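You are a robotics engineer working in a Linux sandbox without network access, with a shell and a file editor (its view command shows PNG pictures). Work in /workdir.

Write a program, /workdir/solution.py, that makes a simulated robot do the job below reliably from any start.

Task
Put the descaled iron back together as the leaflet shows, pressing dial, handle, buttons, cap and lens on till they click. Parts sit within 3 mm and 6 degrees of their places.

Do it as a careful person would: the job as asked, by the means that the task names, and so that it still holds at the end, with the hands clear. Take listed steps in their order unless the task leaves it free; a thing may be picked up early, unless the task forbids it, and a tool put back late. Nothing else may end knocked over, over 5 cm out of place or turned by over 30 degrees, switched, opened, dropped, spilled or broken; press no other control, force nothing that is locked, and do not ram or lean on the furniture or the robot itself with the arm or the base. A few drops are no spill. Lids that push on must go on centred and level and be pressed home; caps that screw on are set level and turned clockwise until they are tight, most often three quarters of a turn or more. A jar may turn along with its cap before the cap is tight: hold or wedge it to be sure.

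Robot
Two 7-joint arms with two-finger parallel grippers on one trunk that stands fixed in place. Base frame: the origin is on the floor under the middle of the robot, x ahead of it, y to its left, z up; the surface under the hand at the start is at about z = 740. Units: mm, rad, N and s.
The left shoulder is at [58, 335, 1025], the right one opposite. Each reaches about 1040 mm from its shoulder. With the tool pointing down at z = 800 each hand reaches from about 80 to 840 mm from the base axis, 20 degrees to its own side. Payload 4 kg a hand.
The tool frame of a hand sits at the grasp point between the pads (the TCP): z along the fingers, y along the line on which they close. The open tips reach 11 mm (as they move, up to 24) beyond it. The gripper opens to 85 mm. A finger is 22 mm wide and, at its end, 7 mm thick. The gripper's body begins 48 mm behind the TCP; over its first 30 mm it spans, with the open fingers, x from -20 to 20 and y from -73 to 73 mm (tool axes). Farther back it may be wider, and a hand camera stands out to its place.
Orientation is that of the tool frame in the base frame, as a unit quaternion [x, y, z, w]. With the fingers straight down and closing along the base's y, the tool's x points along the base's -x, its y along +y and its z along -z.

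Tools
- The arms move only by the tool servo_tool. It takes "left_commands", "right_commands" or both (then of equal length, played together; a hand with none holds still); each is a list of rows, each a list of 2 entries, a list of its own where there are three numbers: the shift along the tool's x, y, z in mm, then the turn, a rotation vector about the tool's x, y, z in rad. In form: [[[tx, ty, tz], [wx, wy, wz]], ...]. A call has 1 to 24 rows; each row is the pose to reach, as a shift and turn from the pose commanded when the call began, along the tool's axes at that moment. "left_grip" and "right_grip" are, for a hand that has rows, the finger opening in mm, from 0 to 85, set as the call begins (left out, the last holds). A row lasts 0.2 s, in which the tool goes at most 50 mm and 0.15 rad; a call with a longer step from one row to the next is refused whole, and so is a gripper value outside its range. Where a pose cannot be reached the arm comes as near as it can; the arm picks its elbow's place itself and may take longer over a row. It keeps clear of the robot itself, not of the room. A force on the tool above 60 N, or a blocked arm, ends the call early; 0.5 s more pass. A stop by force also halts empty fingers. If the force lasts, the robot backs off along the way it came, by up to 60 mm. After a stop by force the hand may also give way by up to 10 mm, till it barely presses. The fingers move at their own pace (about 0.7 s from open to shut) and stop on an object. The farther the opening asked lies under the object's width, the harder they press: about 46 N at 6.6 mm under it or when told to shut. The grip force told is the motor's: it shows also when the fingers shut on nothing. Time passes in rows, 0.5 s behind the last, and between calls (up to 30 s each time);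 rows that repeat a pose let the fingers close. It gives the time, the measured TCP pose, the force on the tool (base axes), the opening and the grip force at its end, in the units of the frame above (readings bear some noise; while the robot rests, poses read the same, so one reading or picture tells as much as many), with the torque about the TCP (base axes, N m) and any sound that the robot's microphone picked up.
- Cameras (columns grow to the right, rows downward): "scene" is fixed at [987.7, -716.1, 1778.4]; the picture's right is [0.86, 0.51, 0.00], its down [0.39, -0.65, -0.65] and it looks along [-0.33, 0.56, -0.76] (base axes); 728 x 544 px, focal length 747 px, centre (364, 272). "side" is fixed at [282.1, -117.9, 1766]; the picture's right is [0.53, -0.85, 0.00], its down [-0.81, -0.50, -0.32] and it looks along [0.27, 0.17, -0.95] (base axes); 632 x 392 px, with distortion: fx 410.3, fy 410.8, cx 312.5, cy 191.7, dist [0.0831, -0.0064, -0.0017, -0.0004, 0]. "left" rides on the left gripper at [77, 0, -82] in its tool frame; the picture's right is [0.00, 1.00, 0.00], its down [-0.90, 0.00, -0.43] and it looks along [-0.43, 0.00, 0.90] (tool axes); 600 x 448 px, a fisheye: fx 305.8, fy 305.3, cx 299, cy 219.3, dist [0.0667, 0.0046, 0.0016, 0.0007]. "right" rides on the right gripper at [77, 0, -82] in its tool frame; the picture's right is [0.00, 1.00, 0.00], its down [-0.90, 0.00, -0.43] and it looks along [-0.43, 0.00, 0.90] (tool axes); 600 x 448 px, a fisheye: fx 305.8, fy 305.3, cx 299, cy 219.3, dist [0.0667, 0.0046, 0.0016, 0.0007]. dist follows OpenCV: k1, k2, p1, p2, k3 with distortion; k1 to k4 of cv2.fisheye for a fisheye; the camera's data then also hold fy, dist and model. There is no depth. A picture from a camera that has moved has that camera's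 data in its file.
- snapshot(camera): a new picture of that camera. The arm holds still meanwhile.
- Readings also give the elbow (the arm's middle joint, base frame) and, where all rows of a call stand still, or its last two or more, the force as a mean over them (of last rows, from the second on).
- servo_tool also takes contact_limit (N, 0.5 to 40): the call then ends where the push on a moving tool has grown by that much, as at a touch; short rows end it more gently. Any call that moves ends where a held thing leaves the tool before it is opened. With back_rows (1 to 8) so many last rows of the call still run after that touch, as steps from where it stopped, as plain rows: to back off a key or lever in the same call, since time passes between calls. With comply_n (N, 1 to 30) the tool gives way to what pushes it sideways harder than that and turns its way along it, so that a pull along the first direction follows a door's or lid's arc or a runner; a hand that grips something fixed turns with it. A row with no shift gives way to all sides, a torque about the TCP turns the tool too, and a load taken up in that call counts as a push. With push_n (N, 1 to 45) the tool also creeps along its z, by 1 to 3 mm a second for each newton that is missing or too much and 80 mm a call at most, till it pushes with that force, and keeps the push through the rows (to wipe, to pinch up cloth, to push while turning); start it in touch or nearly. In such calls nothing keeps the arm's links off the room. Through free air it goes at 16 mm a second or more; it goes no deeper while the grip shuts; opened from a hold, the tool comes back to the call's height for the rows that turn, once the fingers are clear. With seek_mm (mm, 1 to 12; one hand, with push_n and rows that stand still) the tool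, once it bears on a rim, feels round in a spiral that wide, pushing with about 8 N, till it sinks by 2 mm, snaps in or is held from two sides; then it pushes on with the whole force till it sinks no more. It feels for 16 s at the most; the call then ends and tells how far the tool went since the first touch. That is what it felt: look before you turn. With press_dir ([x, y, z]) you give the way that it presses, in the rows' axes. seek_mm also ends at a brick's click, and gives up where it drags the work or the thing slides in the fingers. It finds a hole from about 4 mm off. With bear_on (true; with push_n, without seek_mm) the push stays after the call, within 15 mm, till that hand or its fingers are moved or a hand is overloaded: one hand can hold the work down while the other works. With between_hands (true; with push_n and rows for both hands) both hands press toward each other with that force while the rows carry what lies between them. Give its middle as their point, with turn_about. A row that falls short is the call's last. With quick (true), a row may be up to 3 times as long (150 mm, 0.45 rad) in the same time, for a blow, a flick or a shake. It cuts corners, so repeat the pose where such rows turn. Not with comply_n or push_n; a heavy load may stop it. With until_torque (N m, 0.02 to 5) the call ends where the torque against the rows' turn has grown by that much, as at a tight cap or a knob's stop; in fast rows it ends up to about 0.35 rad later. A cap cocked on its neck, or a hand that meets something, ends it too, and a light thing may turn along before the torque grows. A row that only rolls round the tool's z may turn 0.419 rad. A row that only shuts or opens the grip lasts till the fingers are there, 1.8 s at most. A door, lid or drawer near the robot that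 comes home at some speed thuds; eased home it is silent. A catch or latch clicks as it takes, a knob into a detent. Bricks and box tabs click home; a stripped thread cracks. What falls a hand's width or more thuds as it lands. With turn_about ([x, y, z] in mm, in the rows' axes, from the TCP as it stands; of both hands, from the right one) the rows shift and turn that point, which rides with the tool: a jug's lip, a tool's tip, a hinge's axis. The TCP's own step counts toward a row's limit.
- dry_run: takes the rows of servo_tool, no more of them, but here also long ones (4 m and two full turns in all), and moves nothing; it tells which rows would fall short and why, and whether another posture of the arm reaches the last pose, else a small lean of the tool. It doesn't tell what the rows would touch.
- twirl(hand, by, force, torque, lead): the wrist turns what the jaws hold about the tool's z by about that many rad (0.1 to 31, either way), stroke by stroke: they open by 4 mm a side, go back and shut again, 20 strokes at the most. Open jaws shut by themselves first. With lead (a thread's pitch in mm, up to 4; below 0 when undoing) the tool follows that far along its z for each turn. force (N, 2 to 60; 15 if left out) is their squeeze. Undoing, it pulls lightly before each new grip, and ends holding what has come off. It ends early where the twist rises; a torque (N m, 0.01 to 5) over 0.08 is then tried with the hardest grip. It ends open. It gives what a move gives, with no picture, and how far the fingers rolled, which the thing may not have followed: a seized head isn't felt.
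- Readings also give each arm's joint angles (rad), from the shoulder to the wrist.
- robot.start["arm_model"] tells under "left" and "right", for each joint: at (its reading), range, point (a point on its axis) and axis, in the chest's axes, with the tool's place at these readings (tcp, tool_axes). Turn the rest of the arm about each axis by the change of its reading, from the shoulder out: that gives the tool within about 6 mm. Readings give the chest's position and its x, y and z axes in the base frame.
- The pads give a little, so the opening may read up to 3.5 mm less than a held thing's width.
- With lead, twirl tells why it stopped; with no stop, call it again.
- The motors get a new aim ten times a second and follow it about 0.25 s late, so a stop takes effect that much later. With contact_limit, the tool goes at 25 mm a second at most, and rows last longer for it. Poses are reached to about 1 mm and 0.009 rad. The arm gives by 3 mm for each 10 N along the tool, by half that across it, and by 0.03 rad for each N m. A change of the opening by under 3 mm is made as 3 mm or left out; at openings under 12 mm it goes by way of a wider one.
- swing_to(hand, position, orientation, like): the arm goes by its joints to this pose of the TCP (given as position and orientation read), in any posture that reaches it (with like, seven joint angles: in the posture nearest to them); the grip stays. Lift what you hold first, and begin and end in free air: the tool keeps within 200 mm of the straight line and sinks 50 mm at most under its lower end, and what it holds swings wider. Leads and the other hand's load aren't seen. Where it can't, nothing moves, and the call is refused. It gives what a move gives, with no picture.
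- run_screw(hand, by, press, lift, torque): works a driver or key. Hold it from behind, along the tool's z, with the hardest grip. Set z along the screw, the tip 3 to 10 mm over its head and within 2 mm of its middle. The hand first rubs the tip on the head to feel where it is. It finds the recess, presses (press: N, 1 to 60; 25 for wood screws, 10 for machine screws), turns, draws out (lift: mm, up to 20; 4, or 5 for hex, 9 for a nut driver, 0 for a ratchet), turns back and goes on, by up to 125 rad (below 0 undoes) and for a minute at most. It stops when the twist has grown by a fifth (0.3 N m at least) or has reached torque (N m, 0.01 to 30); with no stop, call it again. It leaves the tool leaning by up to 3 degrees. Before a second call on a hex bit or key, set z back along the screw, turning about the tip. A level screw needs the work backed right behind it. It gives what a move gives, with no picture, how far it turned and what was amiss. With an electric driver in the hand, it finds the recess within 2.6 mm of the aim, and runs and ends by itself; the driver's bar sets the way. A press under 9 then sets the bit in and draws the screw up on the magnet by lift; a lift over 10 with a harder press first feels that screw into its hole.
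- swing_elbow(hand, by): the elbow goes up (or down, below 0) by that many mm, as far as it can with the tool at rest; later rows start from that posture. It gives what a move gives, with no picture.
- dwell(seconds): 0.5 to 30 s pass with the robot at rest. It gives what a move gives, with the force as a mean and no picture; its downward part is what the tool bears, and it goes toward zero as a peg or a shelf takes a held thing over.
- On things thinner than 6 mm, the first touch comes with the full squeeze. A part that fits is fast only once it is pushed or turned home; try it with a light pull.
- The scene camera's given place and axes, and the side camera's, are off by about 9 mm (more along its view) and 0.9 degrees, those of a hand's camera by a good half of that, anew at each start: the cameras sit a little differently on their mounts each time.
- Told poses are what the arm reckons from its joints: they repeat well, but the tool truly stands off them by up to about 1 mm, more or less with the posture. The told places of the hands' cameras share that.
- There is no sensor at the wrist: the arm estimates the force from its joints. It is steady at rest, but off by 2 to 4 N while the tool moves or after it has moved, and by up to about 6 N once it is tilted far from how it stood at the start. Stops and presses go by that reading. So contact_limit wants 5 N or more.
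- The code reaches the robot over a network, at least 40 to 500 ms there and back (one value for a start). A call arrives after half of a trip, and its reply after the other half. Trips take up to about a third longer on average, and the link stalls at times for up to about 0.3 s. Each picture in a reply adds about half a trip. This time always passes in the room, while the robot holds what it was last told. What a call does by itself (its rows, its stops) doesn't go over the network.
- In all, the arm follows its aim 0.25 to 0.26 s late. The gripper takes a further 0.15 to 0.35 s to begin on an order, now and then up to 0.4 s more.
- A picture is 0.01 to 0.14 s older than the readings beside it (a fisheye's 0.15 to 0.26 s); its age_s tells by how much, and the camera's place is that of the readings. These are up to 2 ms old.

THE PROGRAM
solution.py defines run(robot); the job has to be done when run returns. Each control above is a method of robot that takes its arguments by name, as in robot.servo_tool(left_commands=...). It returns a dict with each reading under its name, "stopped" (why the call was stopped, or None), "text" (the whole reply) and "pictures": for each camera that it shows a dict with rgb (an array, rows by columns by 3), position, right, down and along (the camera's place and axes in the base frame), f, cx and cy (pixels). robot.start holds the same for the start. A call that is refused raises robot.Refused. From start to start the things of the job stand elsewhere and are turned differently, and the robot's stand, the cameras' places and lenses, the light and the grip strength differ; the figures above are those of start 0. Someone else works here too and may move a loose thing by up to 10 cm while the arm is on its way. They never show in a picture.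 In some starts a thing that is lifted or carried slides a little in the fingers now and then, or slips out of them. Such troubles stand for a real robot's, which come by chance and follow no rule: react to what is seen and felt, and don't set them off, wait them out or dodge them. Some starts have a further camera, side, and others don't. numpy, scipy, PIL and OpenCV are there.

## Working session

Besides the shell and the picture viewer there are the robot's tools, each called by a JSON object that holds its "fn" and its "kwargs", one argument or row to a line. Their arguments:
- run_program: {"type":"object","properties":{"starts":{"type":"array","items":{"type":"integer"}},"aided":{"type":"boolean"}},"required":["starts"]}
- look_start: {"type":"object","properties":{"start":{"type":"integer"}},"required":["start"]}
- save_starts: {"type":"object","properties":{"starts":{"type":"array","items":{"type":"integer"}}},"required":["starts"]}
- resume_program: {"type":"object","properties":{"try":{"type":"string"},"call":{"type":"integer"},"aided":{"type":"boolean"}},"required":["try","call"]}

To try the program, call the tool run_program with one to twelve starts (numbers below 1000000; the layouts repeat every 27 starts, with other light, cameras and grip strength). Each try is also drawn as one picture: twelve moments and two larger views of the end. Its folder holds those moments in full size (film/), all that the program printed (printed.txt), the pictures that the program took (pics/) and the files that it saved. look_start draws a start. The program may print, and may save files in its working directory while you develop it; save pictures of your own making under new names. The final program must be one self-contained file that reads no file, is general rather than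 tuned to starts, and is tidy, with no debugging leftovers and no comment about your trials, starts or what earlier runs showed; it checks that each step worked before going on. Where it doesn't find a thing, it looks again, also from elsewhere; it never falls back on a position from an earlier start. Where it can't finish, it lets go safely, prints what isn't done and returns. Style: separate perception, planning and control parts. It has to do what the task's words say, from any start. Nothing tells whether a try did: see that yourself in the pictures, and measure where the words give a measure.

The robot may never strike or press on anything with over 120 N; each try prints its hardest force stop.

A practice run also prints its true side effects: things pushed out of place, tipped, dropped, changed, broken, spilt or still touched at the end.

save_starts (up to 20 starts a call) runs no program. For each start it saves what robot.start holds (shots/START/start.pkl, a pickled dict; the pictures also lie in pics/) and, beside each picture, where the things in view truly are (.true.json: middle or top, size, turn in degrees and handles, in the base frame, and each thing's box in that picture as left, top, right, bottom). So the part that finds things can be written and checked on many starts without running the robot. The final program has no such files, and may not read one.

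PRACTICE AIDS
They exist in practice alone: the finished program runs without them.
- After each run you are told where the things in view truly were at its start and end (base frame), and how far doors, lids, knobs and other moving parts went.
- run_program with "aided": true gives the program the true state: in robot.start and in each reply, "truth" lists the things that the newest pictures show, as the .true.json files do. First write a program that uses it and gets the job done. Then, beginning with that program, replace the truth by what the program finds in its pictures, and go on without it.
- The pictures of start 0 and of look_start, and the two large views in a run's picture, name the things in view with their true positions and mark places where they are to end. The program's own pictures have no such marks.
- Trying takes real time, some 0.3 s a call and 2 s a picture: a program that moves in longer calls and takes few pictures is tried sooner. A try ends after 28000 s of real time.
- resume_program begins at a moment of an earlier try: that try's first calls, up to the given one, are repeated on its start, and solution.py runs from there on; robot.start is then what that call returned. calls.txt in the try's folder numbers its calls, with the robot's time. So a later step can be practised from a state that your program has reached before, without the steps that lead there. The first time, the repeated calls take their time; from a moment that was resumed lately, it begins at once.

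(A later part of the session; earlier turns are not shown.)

View /workdir/v/a.png

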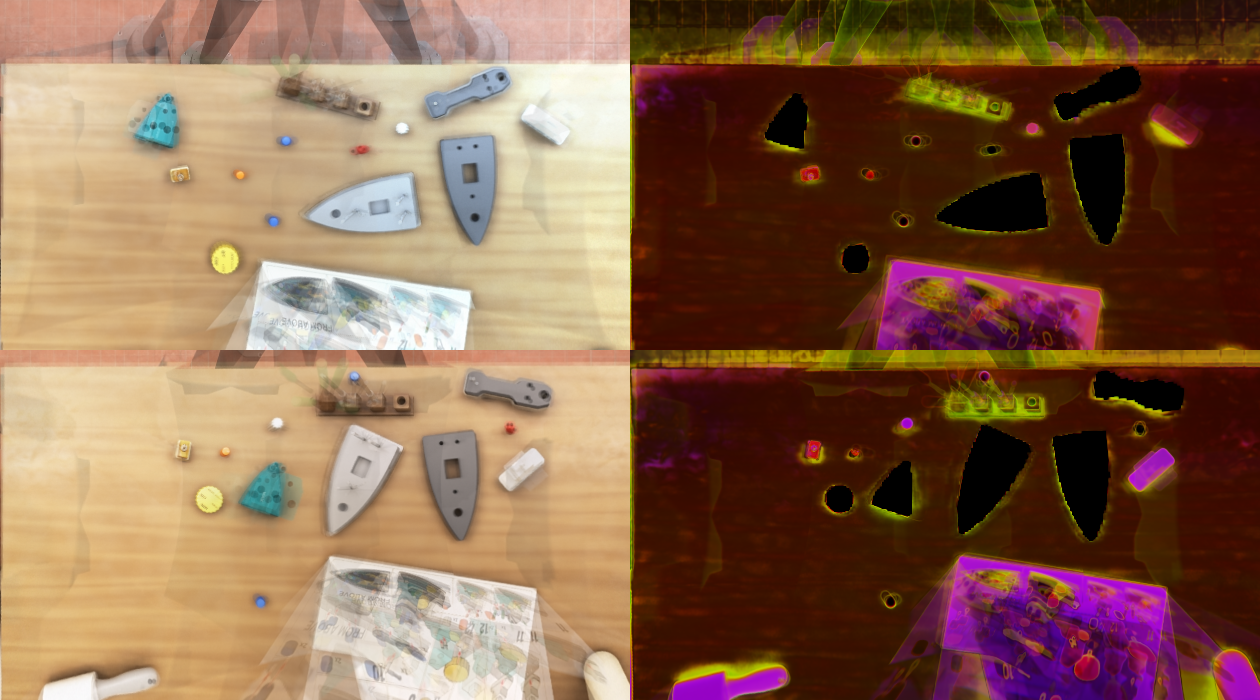

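```bash
cd /workdir && ls && wc -l src/*.py dev/*.py && cat build.sh
```

```text
build.sh
dev
log.txt
pics
runs
shots
solution.py
src
start0
v
   208 src/10_geometry.py
   143 src/20_parts.py
   207 src/30_perception.py
   111 src/32_search.py
    77 src/40_reach.py
   104 src/45_grasps.py
   122 src/50_control.py
   155 src/60_job.py
    48 dev/ba0.py
    55 dev/base.py
    13 dev/c1.py
    14 dev/c2.py
    24 dev/col.py
    29 dev/d1.py
    14 dev/d2.py
    16 dev/e1.py
    33 dev/e2.py
    12 dev/e3.py
    40 dev/e4.py
    25 dev/e5.py
    34 dev/eng.py
     9 dev/f1.py
    16 dev/f2.py
     9 dev/f3.py
    12 dev/f4.py
    12 dev/f5.py
   122 dev/fitm.py
    40 dev/geo.py
    20 dev/h1.py
    18 dev/hd.py
    14 dev/leaf.py
    39 dev/lib.py
    21 dev/o1.py
    14 dev/o2.py
     7 dev/o3.py
    14 dev/p1.py
    10 dev/s1.py
     5 dev/sc.py
    13 dev/sheet.py
    36 dev/t_aided.py
    60 dev/t_log.py
    14 dev/t_survey.py
    33 dev/t_x.py
  2022 total
#!/bin/sh
# usage: build.sh [dev tail files]
cd /workdir; cat src/*.py "$@" > solution.py
```

```bash
cd /workdir && cat src/00*.py src/10_geometry.py src/20_parts.py
```

```text
"""Reassembles the cordless steam iron in the order of its leaflet.

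Parts: geometry, shapes, perception, planning, control, the job. Units: mm, rad, N.
A pose is a 4x4 matrix; a part's frame has its origin under its foot and x toward the iron's nose.
"""
from collections import namedtuple
from functools import cached_property, lru_cache
from itertools import product

import cv2
import numpy as np
from scipy.spatial.transform import Rotation

# ======================================================================================
# Geometry
# ======================================================================================

HANDS = ("left", "right")
UP = np.array([0.0, 0.0, 1.0])


def rot_z(angle):
    c, s = np.cos(angle), np.sin(angle)
    return np.array([[c, -s, 0], [s, c, 0], [0, 0, 1.0]])


def rot_y(angle):
    c, s = np.cos(angle), np.sin(angle)
    return np.array([[c, 0, s], [0, 1.0, 0], [-s, 0, c]])


def frame(position=(0, 0, 0), rotation=np.eye(3)):
    pose = np.eye(4)
    pose[:3, :3], pose[:3, 3] = rotation, position
    return pose


def level(x, y, z, yaw=0.0):
    return frame((x, y, z), rot_z(yaw))


def twist(vector):
    """The pose with the given shift (first three) and rotation vector (last three)."""
    return frame(vector[:3], cv2.Rodrigues(np.array(vector[3:6], float))[0])


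def untwist(pose):
    return np.r_[pose[:3, 3], Rotation.from_matrix(pose[:3, :3]).as_rotvec()]


def inverse(pose):
    return frame(-pose[:3, :3].T @ pose[:3, 3], pose[:3, :3].T)


def apply(pose, points):
    return np.asarray(points, float) @ pose[:3, :3].T + pose[:3, 3]


def shifted(pose, x=0.0, y=0.0, z=0.0):
    return frame(pose[:3, 3] + (x, y, z), pose[:3, :3])


def yaw_of(pose):
    return np.arctan2(pose[1, 0], pose[0, 0])


def lean_of(pose):
    return np.arccos(np.clip(pose[2, 2], -1, 1))


def wrap(angle):
    return (angle + np.pi) % (2 * np.pi) - np.pi


def unit(vectors):
    return vectors / np.maximum(np.linalg.norm(vectors, axis=-1, keepdims=True), 1e-12)


def pointing_down(yaw, tilt=0.0):
    """Tool axes with the fingers down; at yaw 0 the camera is on the -x side and tilt swings the tips to +x."""
    return rot_z(yaw) @ rot_y(-tilt) @ np.diag([-1.0, 1.0, -1.0])


def circle(diameter, x=0.0, y=0.0, sides=24):
    angles = np.arange(sides) * 2 * np.pi / sides
    return np.c_[x + diameter / 2 * np.cos(angles), y + diameter / 2 * np.sin(angles)]


def rounded(corners, radius):
    """The outline with its sharp corners rounded."""
    corners, outline = np.asarray(corners, float), []
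    for before, corner, after in zip(np.roll(corners, 1, 0), corners, np.roll(corners, -1, 0)):
        back, ahead = unit(before - corner), unit(after - corner)
        turn = np.pi - np.arccos(np.clip(back @ ahead, -1, 1))
        if turn < 0.6 or radius <= 0:
            outline.append(corner)
            continue
        reach = radius * np.tan(turn / 2)
        centre = corner + unit(back + ahead) * np.hypot(reach, radius)
        start = np.r_[corner + back * reach - centre, 0]
        outline += [centre + (rot_z(turn * k / 5) @ start)[:2] for k in range(6)]
    return np.array(outline)


def mirrored(half, radius=0.0):
    """An outline from its half at y > 0, given from the nose to the back."""
    other = [(x, -y) for x, y in half[::-1] if y > 0]
    return rounded(list(half) + other, radius)


def slab(back, front, width, radius=0.0):
    return mirrored([(front, width / 2), (back, width / 2)], radius)


def bow(back, nose, width, power, radius, cut=None):
    """The iron's pointed outline, cut off square at x = cut."""
    stations = np.linspace(nose, back if cut is None else cut, 14 if cut is None else 8)
    return mirrored([(x, width / 2 * (1 - ((x - back) / (nose - back)) ** power)) for x in stations], radius)


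class Solid:
    """A convex body between two outlines with matching corners."""

    def __init__(self, low, bottom, top, high=None, drawn=True):
        self.low = np.c_[low, np.full(len(low), float(bottom))]
        self.high = np.c_[low if high is None else high, np.full(len(low), float(top))]
        self.drawn = drawn
        low_next, high_next = np.roll(self.low, -1, 0), np.roll(self.high, -1, 0)
        self.sides = unit(np.cross(high_next - self.low, self.high - low_next))
        self.normals = np.vstack([self.sides, UP, -UP])
        self.corners = np.vstack([self.low, self.high])
        self.offsets = (self.corners @ self.normals.T).max(0)
        self.centre = self.corners.mean(0)
        self.radius = np.linalg.norm(self.corners - self.centre, axis=1).max()

    def distance(self, points):
        """A lower bound of the distance to the body, negative inside it."""
        return (points @ self.normals.T - self.offsets).max(-1)

    def hides(self, points, eye, margin=0.0):
        """Which of the points the body hides from the eye."""
        rays = unit(points - eye)
        near = np.linalg.norm(np.cross(rays, self.centre - eye), axis=1) < self.radius + 2 * margin
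        at_point = points[near] @ self.normals.T - self.offsets - margin
        at_eye = eye @ self.normals.T - self.offsets - margin
        crossing = at_point / (at_point - at_eye + 1e-12)
        enter = np.where(at_point > 0, np.where(at_eye < 0, crossing, 2.0), 0.0).max(1)
        leave = np.where((at_point <= 0) & (at_eye > 0), crossing, 1.0).min(1)
        near[near] = enter < leave
        return near

    def edges(self):
        """Start, end and the normals of the two adjoining faces, for every edge."""
        up = np.tile(UP, (len(self.low), 1))
        return [(self.high, np.roll(self.high, -1, 0), up, self.sides),
                (self.low, np.roll(self.low, -1, 0), -up, self.sides),
                (self.low, self.high, np.roll(self.sides, 1, 0), self.sides)]


def rim(outline, height):
    """The edges of a hole in a level face."""
    start = np.c_[outline, np.full(len(outline), float(height))]
    end = np.roll(start, -1, 0)
    return start, end, np.tile(UP, (len(start), 1)), unit(np.cross(UP, end - start))


class Shape:
    """Solids and holes, with sample points along the edges. The true edges stray from these by the roughness."""

    def __init__(self, solids, rims=(), spacing=2.0, roughness=0.0):
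        self.solids, self.roughness = solids, roughness
        groups = [(k, *edge) for k, solid in enumerate(solids) if solid.drawn for edge in solid.edges()]
        groups += [(-1, *edge) for edge in rims]
        rows = []
        for owner, start, end, first, second in groups:
            for a, b, n1, n2 in zip(start, end, first, second):
                count = max(1, round(np.linalg.norm(b - a) / spacing))
                along = (np.arange(count)[:, None] + 0.5) / count
                rows.append(np.c_[a + along * (b - a), np.tile(np.r_[unit(b - a), n1, n2, owner], (count, 1))])
        rows = np.vstack(rows)
        beside = rows[:, :3] + 0.3 * (rows[:, 9:12] - rows[:, 6:9] * (abs(rows[:, 8:9]) > 0.99))
        for k, solid in enumerate(solids):
            keep = (solid.distance(beside) > 0) | (rows[:, 12] == k) | (rows[:, 12] < 0)
            rows, beside = rows[keep], beside[keep]
        self.points, self.tangents, self.first, self.second = (rows[:, i:i + 3] for i in (0, 3, 6, 9))
        self.owner = rows[:, 12].astype(int)
        self.crease = (self.first * self.second).sum(1) < 0.8
        self.corners = np.vstack([solid.corners for solid in solids])
        self.height = self.corners[:, 2].max()
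        self.reach = np.linalg.norm(self.corners[:, :2], axis=1).max()

    def seen_from(self, eye):
        """Indices of the edge samples in sight of the eye (given in the shape's frame)."""
        facing_first = ((eye - self.points) * self.first).sum(1) > 0
        facing_second = ((eye - self.points) * self.second).sum(1) > 0
        outline = facing_first != facing_second
        index = np.flatnonzero(np.where(self.owner < 0, facing_first, outline | (facing_first & self.crease)))
        lifted = self.points[index] + 0.3 * unit(eye - self.points[index]) + 0.05 * UP
        for k, solid in enumerate(self.solids):
            keep = ~solid.hides(lifted, eye) | (self.owner[index] == k)
            index, lifted = index[keep], lifted[keep]
        return index

    def hides(self, points, eye, margin=0.0):
        return np.any([solid.hides(points, eye, margin) for solid in self.solids], axis=0)

    def distance(self, points):
        return np.min([solid.distance(points) for solid in self.solids], axis=0)


# ======================================================================================
# The parts and the gripper
# ======================================================================================

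TABLE = 740.0
QUARTER = np.pi / 2
ONE_WAY, TWO_WAYS, ANY_WAY = 1, 2, 24

# A thing's colour against the table's (brightness, red over green, green over blue, as logarithms), how far
# that varies, and the height at which its outline shows best.
Look = namedtuple("Look", "tint spread height")

# A way to hold a part: where along its x, the yaw of the tool, the width between the pads, the finger tips'
# heights over its foot, and how far off the pads' middle it may sit.
Grip = namedtuple("Grip", "x yaw width tips slides", defaults=[(0,)])

# A spot at which the finger tips press a part home: where along its x, how high it is, its radius, and the opening.
Push = namedtuple("Push", "x top radius width", defaults=[0])

# turns: its equivalent yaws. rims: the heights over its seat at which it meets a guide. early: how far above its
# seat the fingers may let go.
Kind = namedtuple("Kind", "name shape look turns grips pushes rims early clicks", defaults=[ONE_WAY, (), (), (), 0, False])


def post(diameter, bottom, top, x=0.0, y=0.0):
    return Solid(circle(diameter, x, y, 24 if diameter < 12 else 48), bottom, top)


def soleplate_shape():
    solids = [Solid(bow(-113.3, 115.2, 112.5, 2.75, 5.1), 0, 4.1), Solid(bow(-109.3, 109.8, 102.3, 2.75, 5.1), 4.1, 16)]
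    pins = [post(6.1, 16, 43, x, y) for x, y in ((-91.8, 16), (-91.8, -16), (6.3, 0))]
    return Shape(solids + pins, [rim(circle(16.7, 48.2), 16), rim(slab(-58.7, -21.4, 27.2), 16)])


def skirt_shape():
    holes = [circle(7, -90, 16), circle(7, -90, -16), circle(7, 8.1), circle(17, 50.1), slab(-57.2, -18.8, 28.6)]
    body = Solid(bow(-110.9, 113.1, 110.2, 2.75, 5.7), 0, 16, bow(-108.1, 111.7, 104.3, 2.75, 5.7))
    return Shape([body], [rim(hole, 16) for hole in holes])


def tank_shape():
    solids = [Solid(bow(-160.9, 58.6, 96.8, 2.75, 4.5, -50), 0, 14), Solid(bow(-160.9, 52.4, 90.6, 2.75, 3.6, -47.5), 14, 24.2),
              Solid(mirrored([(21.3, 15), (-0.1, 24.1), (-50.1, 24.1)], 5.5), 24.2, 54), post(13.2, 24.2, 32, 36.4)]
    holes = [circle(13.5, -23.9, 12.5), circle(13.5, -23.9, -12.5), circle(8.8, 6.2)]
    return Shape(solids, [rim(hole, 54) for hole in holes] + [rim(circle(8.6, 36.4), 32)])


def heel_shape():
    return Shape([Solid(slab(-19, 19, 96, 7), 0, 14.5), Solid(slab(-17.5, 17.5, 95.5, 5), 14.5, 34, slab(-16.3, 16.3, 47.8, 1)),
                  Solid(slab(-16, 16, 43.8, 1), 34, 54), Solid(slab(-7.4, 7.4, 20, 0.5), 54, 65)])


def handle_shape():
    outlines = [mirrored([(-47.7, 14), (-56.7, 22.8), (-85.8, 22.8)], 7), slab(-54.7, 16.1, 28.1),
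                mirrored([(86.2, 15), (65.4, 24), (18.1, 24), (10.1, 14)], 7)]
    solids = [Solid(outline, bottom, top) for outline in outlines for bottom, top in ((0, 13.8), (13.8, 24.1))]
    holes = [circle(9.2, 41, 12.5), circle(9.2, 41, -12.5), circle(17.2, 71.1)]
    return Shape(solids + [post(6.1, 24.1, 29.5, -69)], [rim(hole, 24.1) for hole in holes])


def thermostat_shape():
    blocks = [Solid(slab(-18.1, 18.1, 26.1, 3), 0, 13.1), Solid(slab(-16, 16, 20, 2.2), 13.1, 20)]
    return Shape(blocks + [post(12.1, 20, 27), post(6, 27, 37)])


def rack_shape():
    blocks = [Solid(slab(x - 15, x + 15, 30, 3), 6, top) for x, top in ((-75, 22), (-25, 22), (25, 22), (76, 40))]
    return Shape([Solid(slab(-95, 95, 40, 3), 0, 6)] + blocks)


def leaflet_shape():
    """The leaning sheet on its stand; its origin lies under a strip along the lower edge."""
    return Shape([Solid(slab(-15, 15, 420), 0, 0.5, drawn=False), Solid(slab(-15, -13, 420), 0, 262, slab(142, 144, 420)),
                  Solid(slab(-13, 178, 300), 0, 170, slab(90, 120, 300), drawn=False)], spacing=8)


@lru_cache(None)
def gripper_at(width):
    """The palm and the fingers at this opening, in the tool frame."""
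    tip, half = tip_reach(width), width / 2

    def band(x, inner, outer, side):
        return slab(-x, x, outer - inner) + (0, side * (inner + outer) / 2)

    solids = [Solid(slab(-38, 38, 84), -130, -74)]
    for side in (1, -1):
        solids += [Solid(band(11, half, half + 6.5, side), tip - 38, tip),
                   Solid(band(7.5, half + 6, half + 14, side), tip - 40, tip - 5, band(7.5, half + 6, half + 12.5, side)),
                   Solid(band(20, 5, 68, side), -90, tip - 37, band(20, half + 1, half + 26, side))]
    return Shape(solids, spacing=3.0)


def tip_reach(width):
    """How far the finger tips reach beyond the TCP at this opening."""
    return np.sqrt(57.5 ** 2 - (width / 2 - 5.7) ** 2) - 34.2


def grey(brightness, spread, height):
    return Look((brightness, -0.18, -0.29), (spread, 0.07, 0.08), height)


CAMERA_AND_WRIST = Shape([Solid(slab(38, 112, 50), -135, -70), post(96, -310, -130)], spacing=12)
LEAFLET = Kind("leaflet", leaflet_shape(), grey(0.35, 0.3, 0))
RACK = Kind("rack", rack_shape(), Look((-0.6, 0.04, -0.08), (0.4, 0.15, 0.15), 15))
SOLEPLATE = Kind("soleplate", soleplate_shape(), grey(0.2, 0.17, 12))
THERMOSTAT = Kind("thermostat", thermostat_shape(), Look((0, -0.03, 0.15), (0.6, 0.18, 0.4), 16), TWO_WAYS,
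                  [Grip(0, 0, 26, (8, 5.5)), Grip(0, QUARTER, 36, (8, 5.5))], [Push(0, 38, 3)], (8,), early=2)
SEAL = Kind("seal", Shape([post(16, 0, 31.7)], [rim(circle(5.8), 31.7)]), Look((-0.3, 0.65, -0.05), (0.3, 0.25, 0.15), 24),
            ANY_WAY, [Grip(0, 0, 16, (14,))], [Push(0, 32, 8)], (8,))
SKIRT = Kind("skirt", skirt_shape(), grey(-0.3, 0.22, 12), ONE_WAY, [Grip(-83.2, yaw, 52, (7,)) for yaw in (QUARTER, -QUARTER)],
             [Push(-5, 16, 11, 60)], (28, 23.7, 12), early=12)
TANK = Kind("tank", tank_shape(), Look((-0.15, -1.0, -0.35), (0.35, 0.35, 0.12), 24), ONE_WAY,
            [Grip(-14, yaw, 48, (32,)) for yaw in (0, np.pi)] + [Grip(-14.4, yaw, 71.4, (37,)) for yaw in (QUARTER, -QUARTER)],
            [Push(-8, 54, 11)], (12, 7.7))
HEEL = Kind("heel rest", heel_shape(), grey(0.35, 0.2, 28), TWO_WAYS, [Grip(0, 0, 44, (38,)), Grip(0, QUARTER, 32, (38,))],
            [Push(0, 65, 8)], (12,))
DIAL = Kind("dial", Shape([post(52.5, 0, 14.6)], roughness=0.8), Look((0.2, -0.16, 0.25), (0.25, 0.07, 0.2), 12), ANY_WAY,
            [Grip(0, 0, 53, (2,))], [Push(0, 15, 11)], (10,), clicks=True)
PUMP = Kind("pump", Shape([post(12.6, 0, 29), post(7.6, 29, 61.5)]), grey(0.3, 0.3, 25), ANY_WAY,
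            [Grip(0, 0, 8, (38,))], [Push(0, 62, 4)], (30,))
HANDLE = Kind("handle", handle_shape(), grey(-0.2, 0.22, 20), ONE_WAY, [Grip(-4, yaw, 28, (4,)) for yaw in (0, np.pi)],
              [Push(x, 24, 11) for x in (-53, -40, -20)], (32, 11), clicks=True)
BUTTON = Kind("button", Shape([post(17.9, 0, 14.4)]), Look((-0.1, -0.55, -0.72), (0.35, 0.2, 0.22), 11), ANY_WAY,
              [Grip(0, 0, 18, (2,), (0, 3, -3))], [Push(0, 15, 9)], (8,), clicks=True)
ROD = Kind("rod", Shape([post(7.1, 0, 48), Solid(circle(14.6, sides=48), 48, 99, circle(16.4, sides=48))]),
           Look((-0.15, -0.6, 0.16), (0.35, 0.2, 0.15), 85), ANY_WAY,
           [Grip(0, 0, 16, (84,))], [Push(0, 100, 8)], (80, 56, 32, 10), early=8)
LENS = Kind("lens", Shape([post(15.9, 0, 13.5)]), Look((0, 0.2, 0.55), (0.3, 0.2, 0.35), 9), ANY_WAY,
            [Grip(0, 0, 16, (2,))], [Push(0, 14, 8)], (5.5,), clicks=True)
CAP = Kind("cap", Shape([post(20.8, 0, 15.5)], roughness=0.8), grey(0.35, 0.2, 13), ANY_WAY,
           [Grip(0, 0, 21, (2,), (0, 4, -4, 7.5, -7.5))], [Push(0, 16, 10)], (8,), clicks=True)

# The leaflet's steps: the part, the part that locates it, and its seat in that one's frame.
STEPS = [(THERMOSTAT, SOLEPLATE, (-40, 0, 8)), (SEAL, SOLEPLATE, (48.2, 0, 8)), (SKIRT, SOLEPLATE, (-1.85, 0, 16)),
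         (TANK, SOLEPLATE, (42, 0, 32)), (HEEL, SOLEPLATE, (-91.8, 0, 32)), (DIAL, THERMOSTAT, (0, 0, 27)),
         (PUMP, TANK, (-23.9, 12.5, 24)), (PUMP, TANK, (-23.9, -12.5, 24)), (HANDLE, SOLEPLATE, (-22.9, 0, 86)),
         (BUTTON, HANDLE, (41, 12.5, 24)), (BUTTON, HANDLE, (41, -12.5, 24)), (ROD, HANDLE, (71.1, 0, -56)),
         (LENS, HANDLE, (-69, 0, 24)), (CAP, TANK, (36.4, 0, 24.2))]

# Where pumps and rod stand in the rack.
RACKED = [(PUMP, (-25, 0, 6)), (PUMP, (25, 0, 6)), (ROD, (76, 0, 6))]cat: 'src/00*.py': No such file or directory
```

```bash
cd /workdir && cat src/30_perception.py src/32_search.py
```

```text
# ======================================================================================
# Perception: fitting shapes to the edges in the hand cameras' pictures
# ======================================================================================

NOMINAL_MOUNT = frame((77, 0, -82), rot_y(np.radians(-25.5)) @ rot_z(QUARTER))

# How far a pose may be off (x, y, z in mm, then the three turns in rad); zero holds that axis.
MOUNT_PLAY = (5, 5, 5, 0.012, 0.012, 0.012)
ARM_PLAY = (0.5, 0.5, 0.5, 0.001, 0.001, 0.001)
ON_TABLE = (6, 6, 0, 0, 0, 0.1)
FIXED = (0,) * 6


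class Body:
    """Something rigid, posed in its parent's frame or, without a parent, in the base frame."""

    def __init__(self, kind, pose, parent=None):
        self.kind, self.pose, self.parent = kind, pose, parent

    def world(self, view=None):
        return self.pose if self.parent is None else self.parent.world(view) @ self.pose

    def chain(self):
        return [self] + (self.parent.chain() if self.parent else [])


class Tool(Body):
    """A hand's tool frame, which stands wherever it stood for the given view."""

    def world(self, view=None):
        return view.pose


class Eye(Body):
    """A hand's camera; its pose on the tool is calibrated from the pictures."""

    def __init__(self):
        super().__init__(None, NOMINAL_MOUNT, Tool(None, None))
        self.table_tint = None


class View:
    """A fisheye picture and the tool pose from which it was taken."""

    kind = None

    def __init__(self, eye, picture, width):
        axes = np.column_stack([picture["right"], picture["down"], picture["along"]])
        self.pose = frame(picture["position"], Rotation.from_matrix(axes).as_matrix()) @ inverse(NOMINAL_MOUNT)
        self.eye, self.gripper = eye, gripper_at(round(min(width, 85)))
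        self.focal = np.array([picture["f"], picture["fy"]])
        self.centre = np.array([picture["cx"], picture["cy"]])
        self.bend = np.r_[np.array(picture["dist"])[3::-1], 1]
        self.rgb = np.asarray(picture["rgb"], np.float32) / 255
        self.lab = cv2.GaussianBlur(cv2.cvtColor(self.rgb, cv2.COLOR_RGB2Lab), (0, 0), 0.6)

    @cached_property
    def tint(self):
        return np.log(cv2.GaussianBlur(self.rgb, (0, 0), 1) + 0.02) @ np.float32([[1 / 3, 1, 0], [1 / 3, -1, 1], [1 / 3, 0, -1]])

    def pose_of(self, body):
        """The body's pose in the camera's frame."""
        return inverse(self.eye.world(self)) @ body.world(self)

    def project(self, points):
        radius = np.maximum(np.hypot(points[..., 0], points[..., 1]), 1e-9)
        angle = np.arctan2(radius, points[..., 2])
        return points[..., :2] * (angle * np.polyval(self.bend, angle ** 2) / radius)[..., None] * self.focal + self.centre

    def rays(self, pixels):
        """The directions, in the camera's frame, in which these pixels look."""
        bent, angles = (pixels - self.centre) / self.focal, np.linspace(0, 1.5, 300)
        angle = np.interp(np.linalg.norm(bent, axis=-1, keepdims=True), angles * np.polyval(self.bend, angles ** 2), angles)
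        return np.concatenate([unit(bent) * np.sin(angle), np.cos(angle)], axis=-1)

    def contains(self, pixels, margin=3):
        return ((pixels > margin) & (pixels < np.array(self.lab.shape[1::-1]) - 1 - margin)).all(-1)

    def unhidden(self, points, others):
        """Which points (in the camera's frame) are in the picture, and behind neither the gripper nor the others."""
        seen = self.contains(self.project(points))
        seen[seen] = ~self.gripper.hides(apply(self.eye.pose, points[seen]), self.eye.pose[:3, 3], 1.0)
        lifted = points - 0.8 * unit(points)
        for other in others:
            if seen.any():
                into = inverse(self.pose_of(other))
                seen[seen] = ~other.kind.shape.hides(apply(into, lifted[seen]), into[:3, 3])
        return seen

    def unexplained(self, known):
        """A picture that is 1 where neither the gripper nor a known thing shows."""
        rows, columns = self.lab.shape[:2]
        pixels = np.mgrid[1.5:columns:4, 1.5:rows:4].T
        free = self.unhidden(2000 * self.rays(pixels).reshape(-1, 3), known).reshape(pixels.shape[:2])
        return cv2.resize(cv2.erode(free.astype(np.float32), np.ones((3, 3))), (columns, rows))


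def sample(picture, pixels, interpolation=cv2.INTER_LINEAR):
    return cv2.remap(picture, pixels.astype(np.float32), None, interpolation, borderMode=cv2.BORDER_REPLICATE)


class Outline:
    """The edge samples of one body that one view should show, and where the picture has them."""

    def __init__(self, view, body, others):
        self.view, self.body = view, body
        shape, pose = body.kind.shape, view.pose_of(body)
        index = shape.seen_from(inverse(pose)[:3, 3])
        index = index[view.unhidden(apply(pose, shape.points[index]), [other for other in others if other is not body])]
        self.points = shape.points[index]
        self.pixels = view.project(apply(pose, self.points))
        self.along = unit(view.project(apply(pose, self.points + 0.1 * shape.tangents[index])) - self.pixels)
        self.across = self.along[:, ::-1] * (-1, 1)
        self.offsets = self.weights = np.zeros(len(index))
        self.stray = shape.roughness * view.focal[0] / np.linalg.norm(pose[:3, 3])

    def contrast(self, radius):
        """The colour step across each sample, at every half pixel up to the radius."""
        steps = np.arange(-radius - 1, radius + 1.01, 0.5)
        line = self.pixels[:, None] + steps[:, None] * self.across[:, None]
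        profile = np.mean([sample(self.view.lab, line + k * self.along[:, None], cv2.INTER_CUBIC) for k in (-1.5, 0, 1.5)], 0)
        return steps[1:-1], np.linalg.norm(profile[:, 2:] - profile[:, :-2], axis=2)

    def snap(self, radius):
        """Lets each sample find a strong edge near it."""
        radius += round(2 * self.stray) / 2
        steps, contrast = self.contrast(radius)
        before, middle, after = contrast[:, :-2], contrast[:, 1:-1], contrast[:, 2:]
        score = np.where((middle >= before) & (middle > after), middle * np.exp(-(steps[1:-1] / radius) ** 2), 0)
        best = np.arange(len(score)), score.argmax(1)
        bend = np.minimum(before[best] - 2 * middle[best] + after[best], -1e-6)
        self.offsets = np.clip(steps[1:-1][best[1]] + 0.25 * (before[best] - after[best]) / bend, -radius, radius)
        self.weights = np.clip((middle[best] - 1.5) / 5, 0, 1) * (score[best] > 0)

    def slide(self, radius):
        """Lets the outline as a whole find its edges, from farther off."""
        steps, contrast = self.contrast(radius)
        shifts = np.mgrid[-radius:radius + 1, -radius:radius + 1].reshape(2, -1).T
        shifts = shifts[np.hypot(*shifts.T) <= radius]
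        columns = np.rint(2 * (self.across @ shifts.T - steps[0])).astype(int)
        strength = cv2.blur(np.minimum(contrast, 8), (5, 1))
        self.offsets = self.across @ shifts[np.take_along_axis(strength, columns, 1).sum(0).argmax()]
        self.weights = np.ones(len(self.points))

    def moved(self):
        """How far each sample has moved across its edge since the outline was laid out."""
        pixels = self.view.project(apply(self.view.pose_of(self.body), self.points))
        return ((pixels - self.pixels) * self.across).sum(1)

    def slopes(self, node, play):
        """How the samples move across their edges with each axis of the node's pose, in units of its play."""
        pose, columns = node.pose, []
        for step in np.diag(play):
            node.pose = pose @ twist(1e-3 * step)
            columns.append(1e3 * self.moved())
        node.pose = pose
        return np.column_stack(columns)


def outlines(views, bodies, others):
    laid_out = [Outline(view, body, others) for view in views for body in bodies]
    return [outline for outline in laid_out if len(outline.points) >= 8]


def play_of(body, play):
    return np.array(play) * (1, 1, 1, 1, 1, body.kind.turns != ANY_WAY)


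def fit(views, play, others=(), radii=(4, 2.5, 1.5)):
    """Moves the bodies and cameras in play, {node: how far it may be off}, till their edges lie on those pictured."""
    nodes = list(play)
    bodies = [node for node in nodes if node.kind]
    starts = [node.pose for node in nodes]
    state = np.zeros(6 * len(nodes))
    for radius in radii:
        found = outlines(views, bodies, {*others, *bodies})
        if not found:
            return
        slopes = []
        for outline in found:
            outline.slide(radius) if radius > 5 else outline.snap(radius)
            acting = outline.body.chain() + [outline.view, outline.view.eye]
            slopes.append(np.hstack([outline.slopes(node, play[node]) if node in acting else np.zeros((len(outline.points), 6))
                                     for node in nodes]))
        slopes, step = np.vstack(slopes), np.zeros(len(state))
        offsets = np.concatenate([outline.offsets for outline in found])
        weights = np.concatenate([outline.weights * 8 / np.sqrt(len(outline.points)) for outline in found])
        stray = np.concatenate([np.full(len(outline.points), outline.stray) for outline in found])
        for attempt in range(8):
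            scale = 2 * stray + radius / min(attempt + 1, 5)
            robust = weights / (1 + stray ** 2) / (1 + ((offsets - slopes @ step) / scale) ** 2)
            weighted = slopes.T * robust
            step = np.linalg.solve(weighted @ slopes + np.eye(len(state)), weighted @ offsets - state)
        state += step
        for node, start, change in zip(nodes, starts, state.reshape(-1, 6)):
            node.pose = start @ twist(change * play[node])


def edge_support(views, body, others=()):
    """The share of the body's edges that the pictures bear out."""
    hits = []
    for outline in outlines(views, [body], others):
        outline.snap(1.5)
        hits += list(outline.weights * (abs(outline.offsets) < 1 + outline.stray))
    return float(np.mean(hits)) if hits else 0.0


# ======================================================================================
# Perception: finding things by their colour and outline
# ======================================================================================

CELL = 2.0
WORK_AREA = np.array([[300.0, -620.0], [1000.0, 640.0]])
TABLE_SPREAD = (0.2, 0.04, 0.05)


def level_grid(area, z, cell=CELL):
    """Points on a level plane, indexed by x and then y."""
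    x, y = np.mgrid[area[0, 0]:area[1, 0]:cell, area[0, 1]:area[1, 1]:cell]
    return np.stack([x, y, np.full(x.shape, z)], axis=-1)


def measure_table_tint(views):
    """The table's colour as this camera shows it: the middle one of all that it sees there."""
    tints = []
    for view in views:
        points = apply(inverse(view.eye.world(view)), level_grid(WORK_AREA + [[120], [-150]], TABLE, 10).reshape(-1, 3))
        column, row = view.project(points[view.unhidden(points, ())]).astype(int).T
        tints.append(view.tint[row, column])
    return np.median(np.vstack(tints), axis=0)


def bell(offsets, spread):
    return np.exp(-0.5 * ((offsets / np.float32(spread)) ** 2).sum(-1))


@lru_cache(32)
def tableness(view):
    """How well each pixel matches the table around it, whose sheen and shade vary from place to place."""
    small = cv2.resize(view.tint, None, fx=0.25, fy=0.25, interpolation=cv2.INTER_AREA)
    around = view.eye.table_tint
    for spread in ((0.5, 0.12, 0.2), (0.25, 0.06, 0.08)):
        weight = bell(small - around, spread)[..., None]
        blurred = cv2.GaussianBlur(np.dstack([small * weight, weight]), (0, 0), 7)
        around = (blurred[..., :3] + 0.01 * view.eye.table_tint) / (blurred[..., 3:] + 0.01)
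    return bell(view.tint - cv2.resize(around, view.tint.shape[1::-1]), TABLE_SPREAD)


def likeness(view, look):
    """How much more each pixel looks like the thing than like the table."""
    thing = bell(view.tint - view.eye.table_tint - np.float32(look.tint), look.spread)
    return thing / (thing + 3 * tableness(view) + 0.15)


def mosaic(views, look, points, known):
    """The likeness at points of a level plane, averaged over the views that see them."""
    total, weights = np.zeros((2, *points.shape[:2]), np.float32)
    for view in views:
        local = apply(inverse(view.eye.world(view)), points)
        pixels = view.project(local)
        weight = sample(view.unexplained(known), pixels) * view.contains(pixels) * (300 / np.linalg.norm(local, axis=-1)) ** 3
        total += weight * sample(likeness(view, look), pixels)
        weights += weight
    return total / (weights + 0.02)


def stencil(kind, yaw):
    """Weights that favour the thing's footprint and penalise a band around it."""
    half = int((kind.shape.reach + 16) / CELL)
    inside = np.zeros((2 * half + 1,) * 2, np.uint8)
    for solid in kind.shape.solids[:1 if kind is LEAFLET else None]:
        if solid.low[0, 2] <= kind.look.height:
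            outline = (solid.low @ rot_z(yaw).T)[:, 1::-1] / CELL + half
            cv2.fillConvexPoly(inside, np.rint(outline).astype(np.int32), 1)
    apart = cv2.distanceTransform(1 - inside, cv2.DIST_L2, 3) * CELL
    band = (apart > 4) & (apart < 15)
    return (inside / inside.sum() - band / band.sum()).astype(np.float32)


def candidates(kind, views, area, floor, known, count):
    """The likeliest level poses for a thing of this kind, each with how well its colour and footprint match."""
    points = level_grid(area, floor + kind.look.height)
    picture = mosaic(views, kind.look, points, known)
    steps = 1 if kind.turns == ANY_WAY else int(np.clip(kind.shape.reach / 4, 12, 30)) * 2 // kind.turns
    yaws = np.arange(steps) * 2 * np.pi / kind.turns / steps
    match = np.stack([cv2.filter2D(picture, -1, stencil(kind, yaw), borderType=cv2.BORDER_CONSTANT) for yaw in yaws])
    for _ in range(count):
        k, i, j = np.unravel_index(match.argmax(), match.shape)
        yield level(*points[i, j, :2], floor, yaws[k]), float(match[k, i, j])
        alike = abs(wrap((yaws - yaws[k]) * kind.turns)) < 0.6 * kind.turns
        match[alike[:, None, None] & (np.linalg.norm(points - points[i, j], axis=-1) < 12 + kind.shape.reach / 3)] = -1


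def best_views(body, views, known, count=3):
    """The nearest views that show most of the body."""
    corners = body.kind.shape.corners[::3]
    shares = [view.unhidden(apply(view.pose_of(body), corners), known).mean() for view in views]
    shown = [view for view, share in zip(views, shares) if share > 0.75 * max(shares)]
    return sorted(shown, key=lambda view: np.linalg.norm(view.pose_of(body)[:3, 3]))[:count]


def find(kind, views, known, area=WORK_AREA, floor=TABLE):
    """The pose of a thing of this kind that stands on the floor given and is none of those known, or None."""
    best, best_score = None, 0.0
    for pose, match in candidates(kind, views, area, floor, known, 5):
        if match < 0.15 or match + 1 < best_score:
            break
        fitted = []
        for view in best_views(Body(kind, pose), views, known):
            body = Body(kind, pose)
            fit([view], {body: play_of(body, ON_TABLE)}, known, (14, 7, 3, 2))
            fitted.append((edge_support([view], body, known), untwist(inverse(pose) @ body.pose)))
        support = np.mean([support for support, _ in fitted] or 0)
        if support > 0.25 and match + support > best_score:
            best, best_score = pose @ twist(np.median([change for _, change in fitted], axis=0)), match + support
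    return best
```

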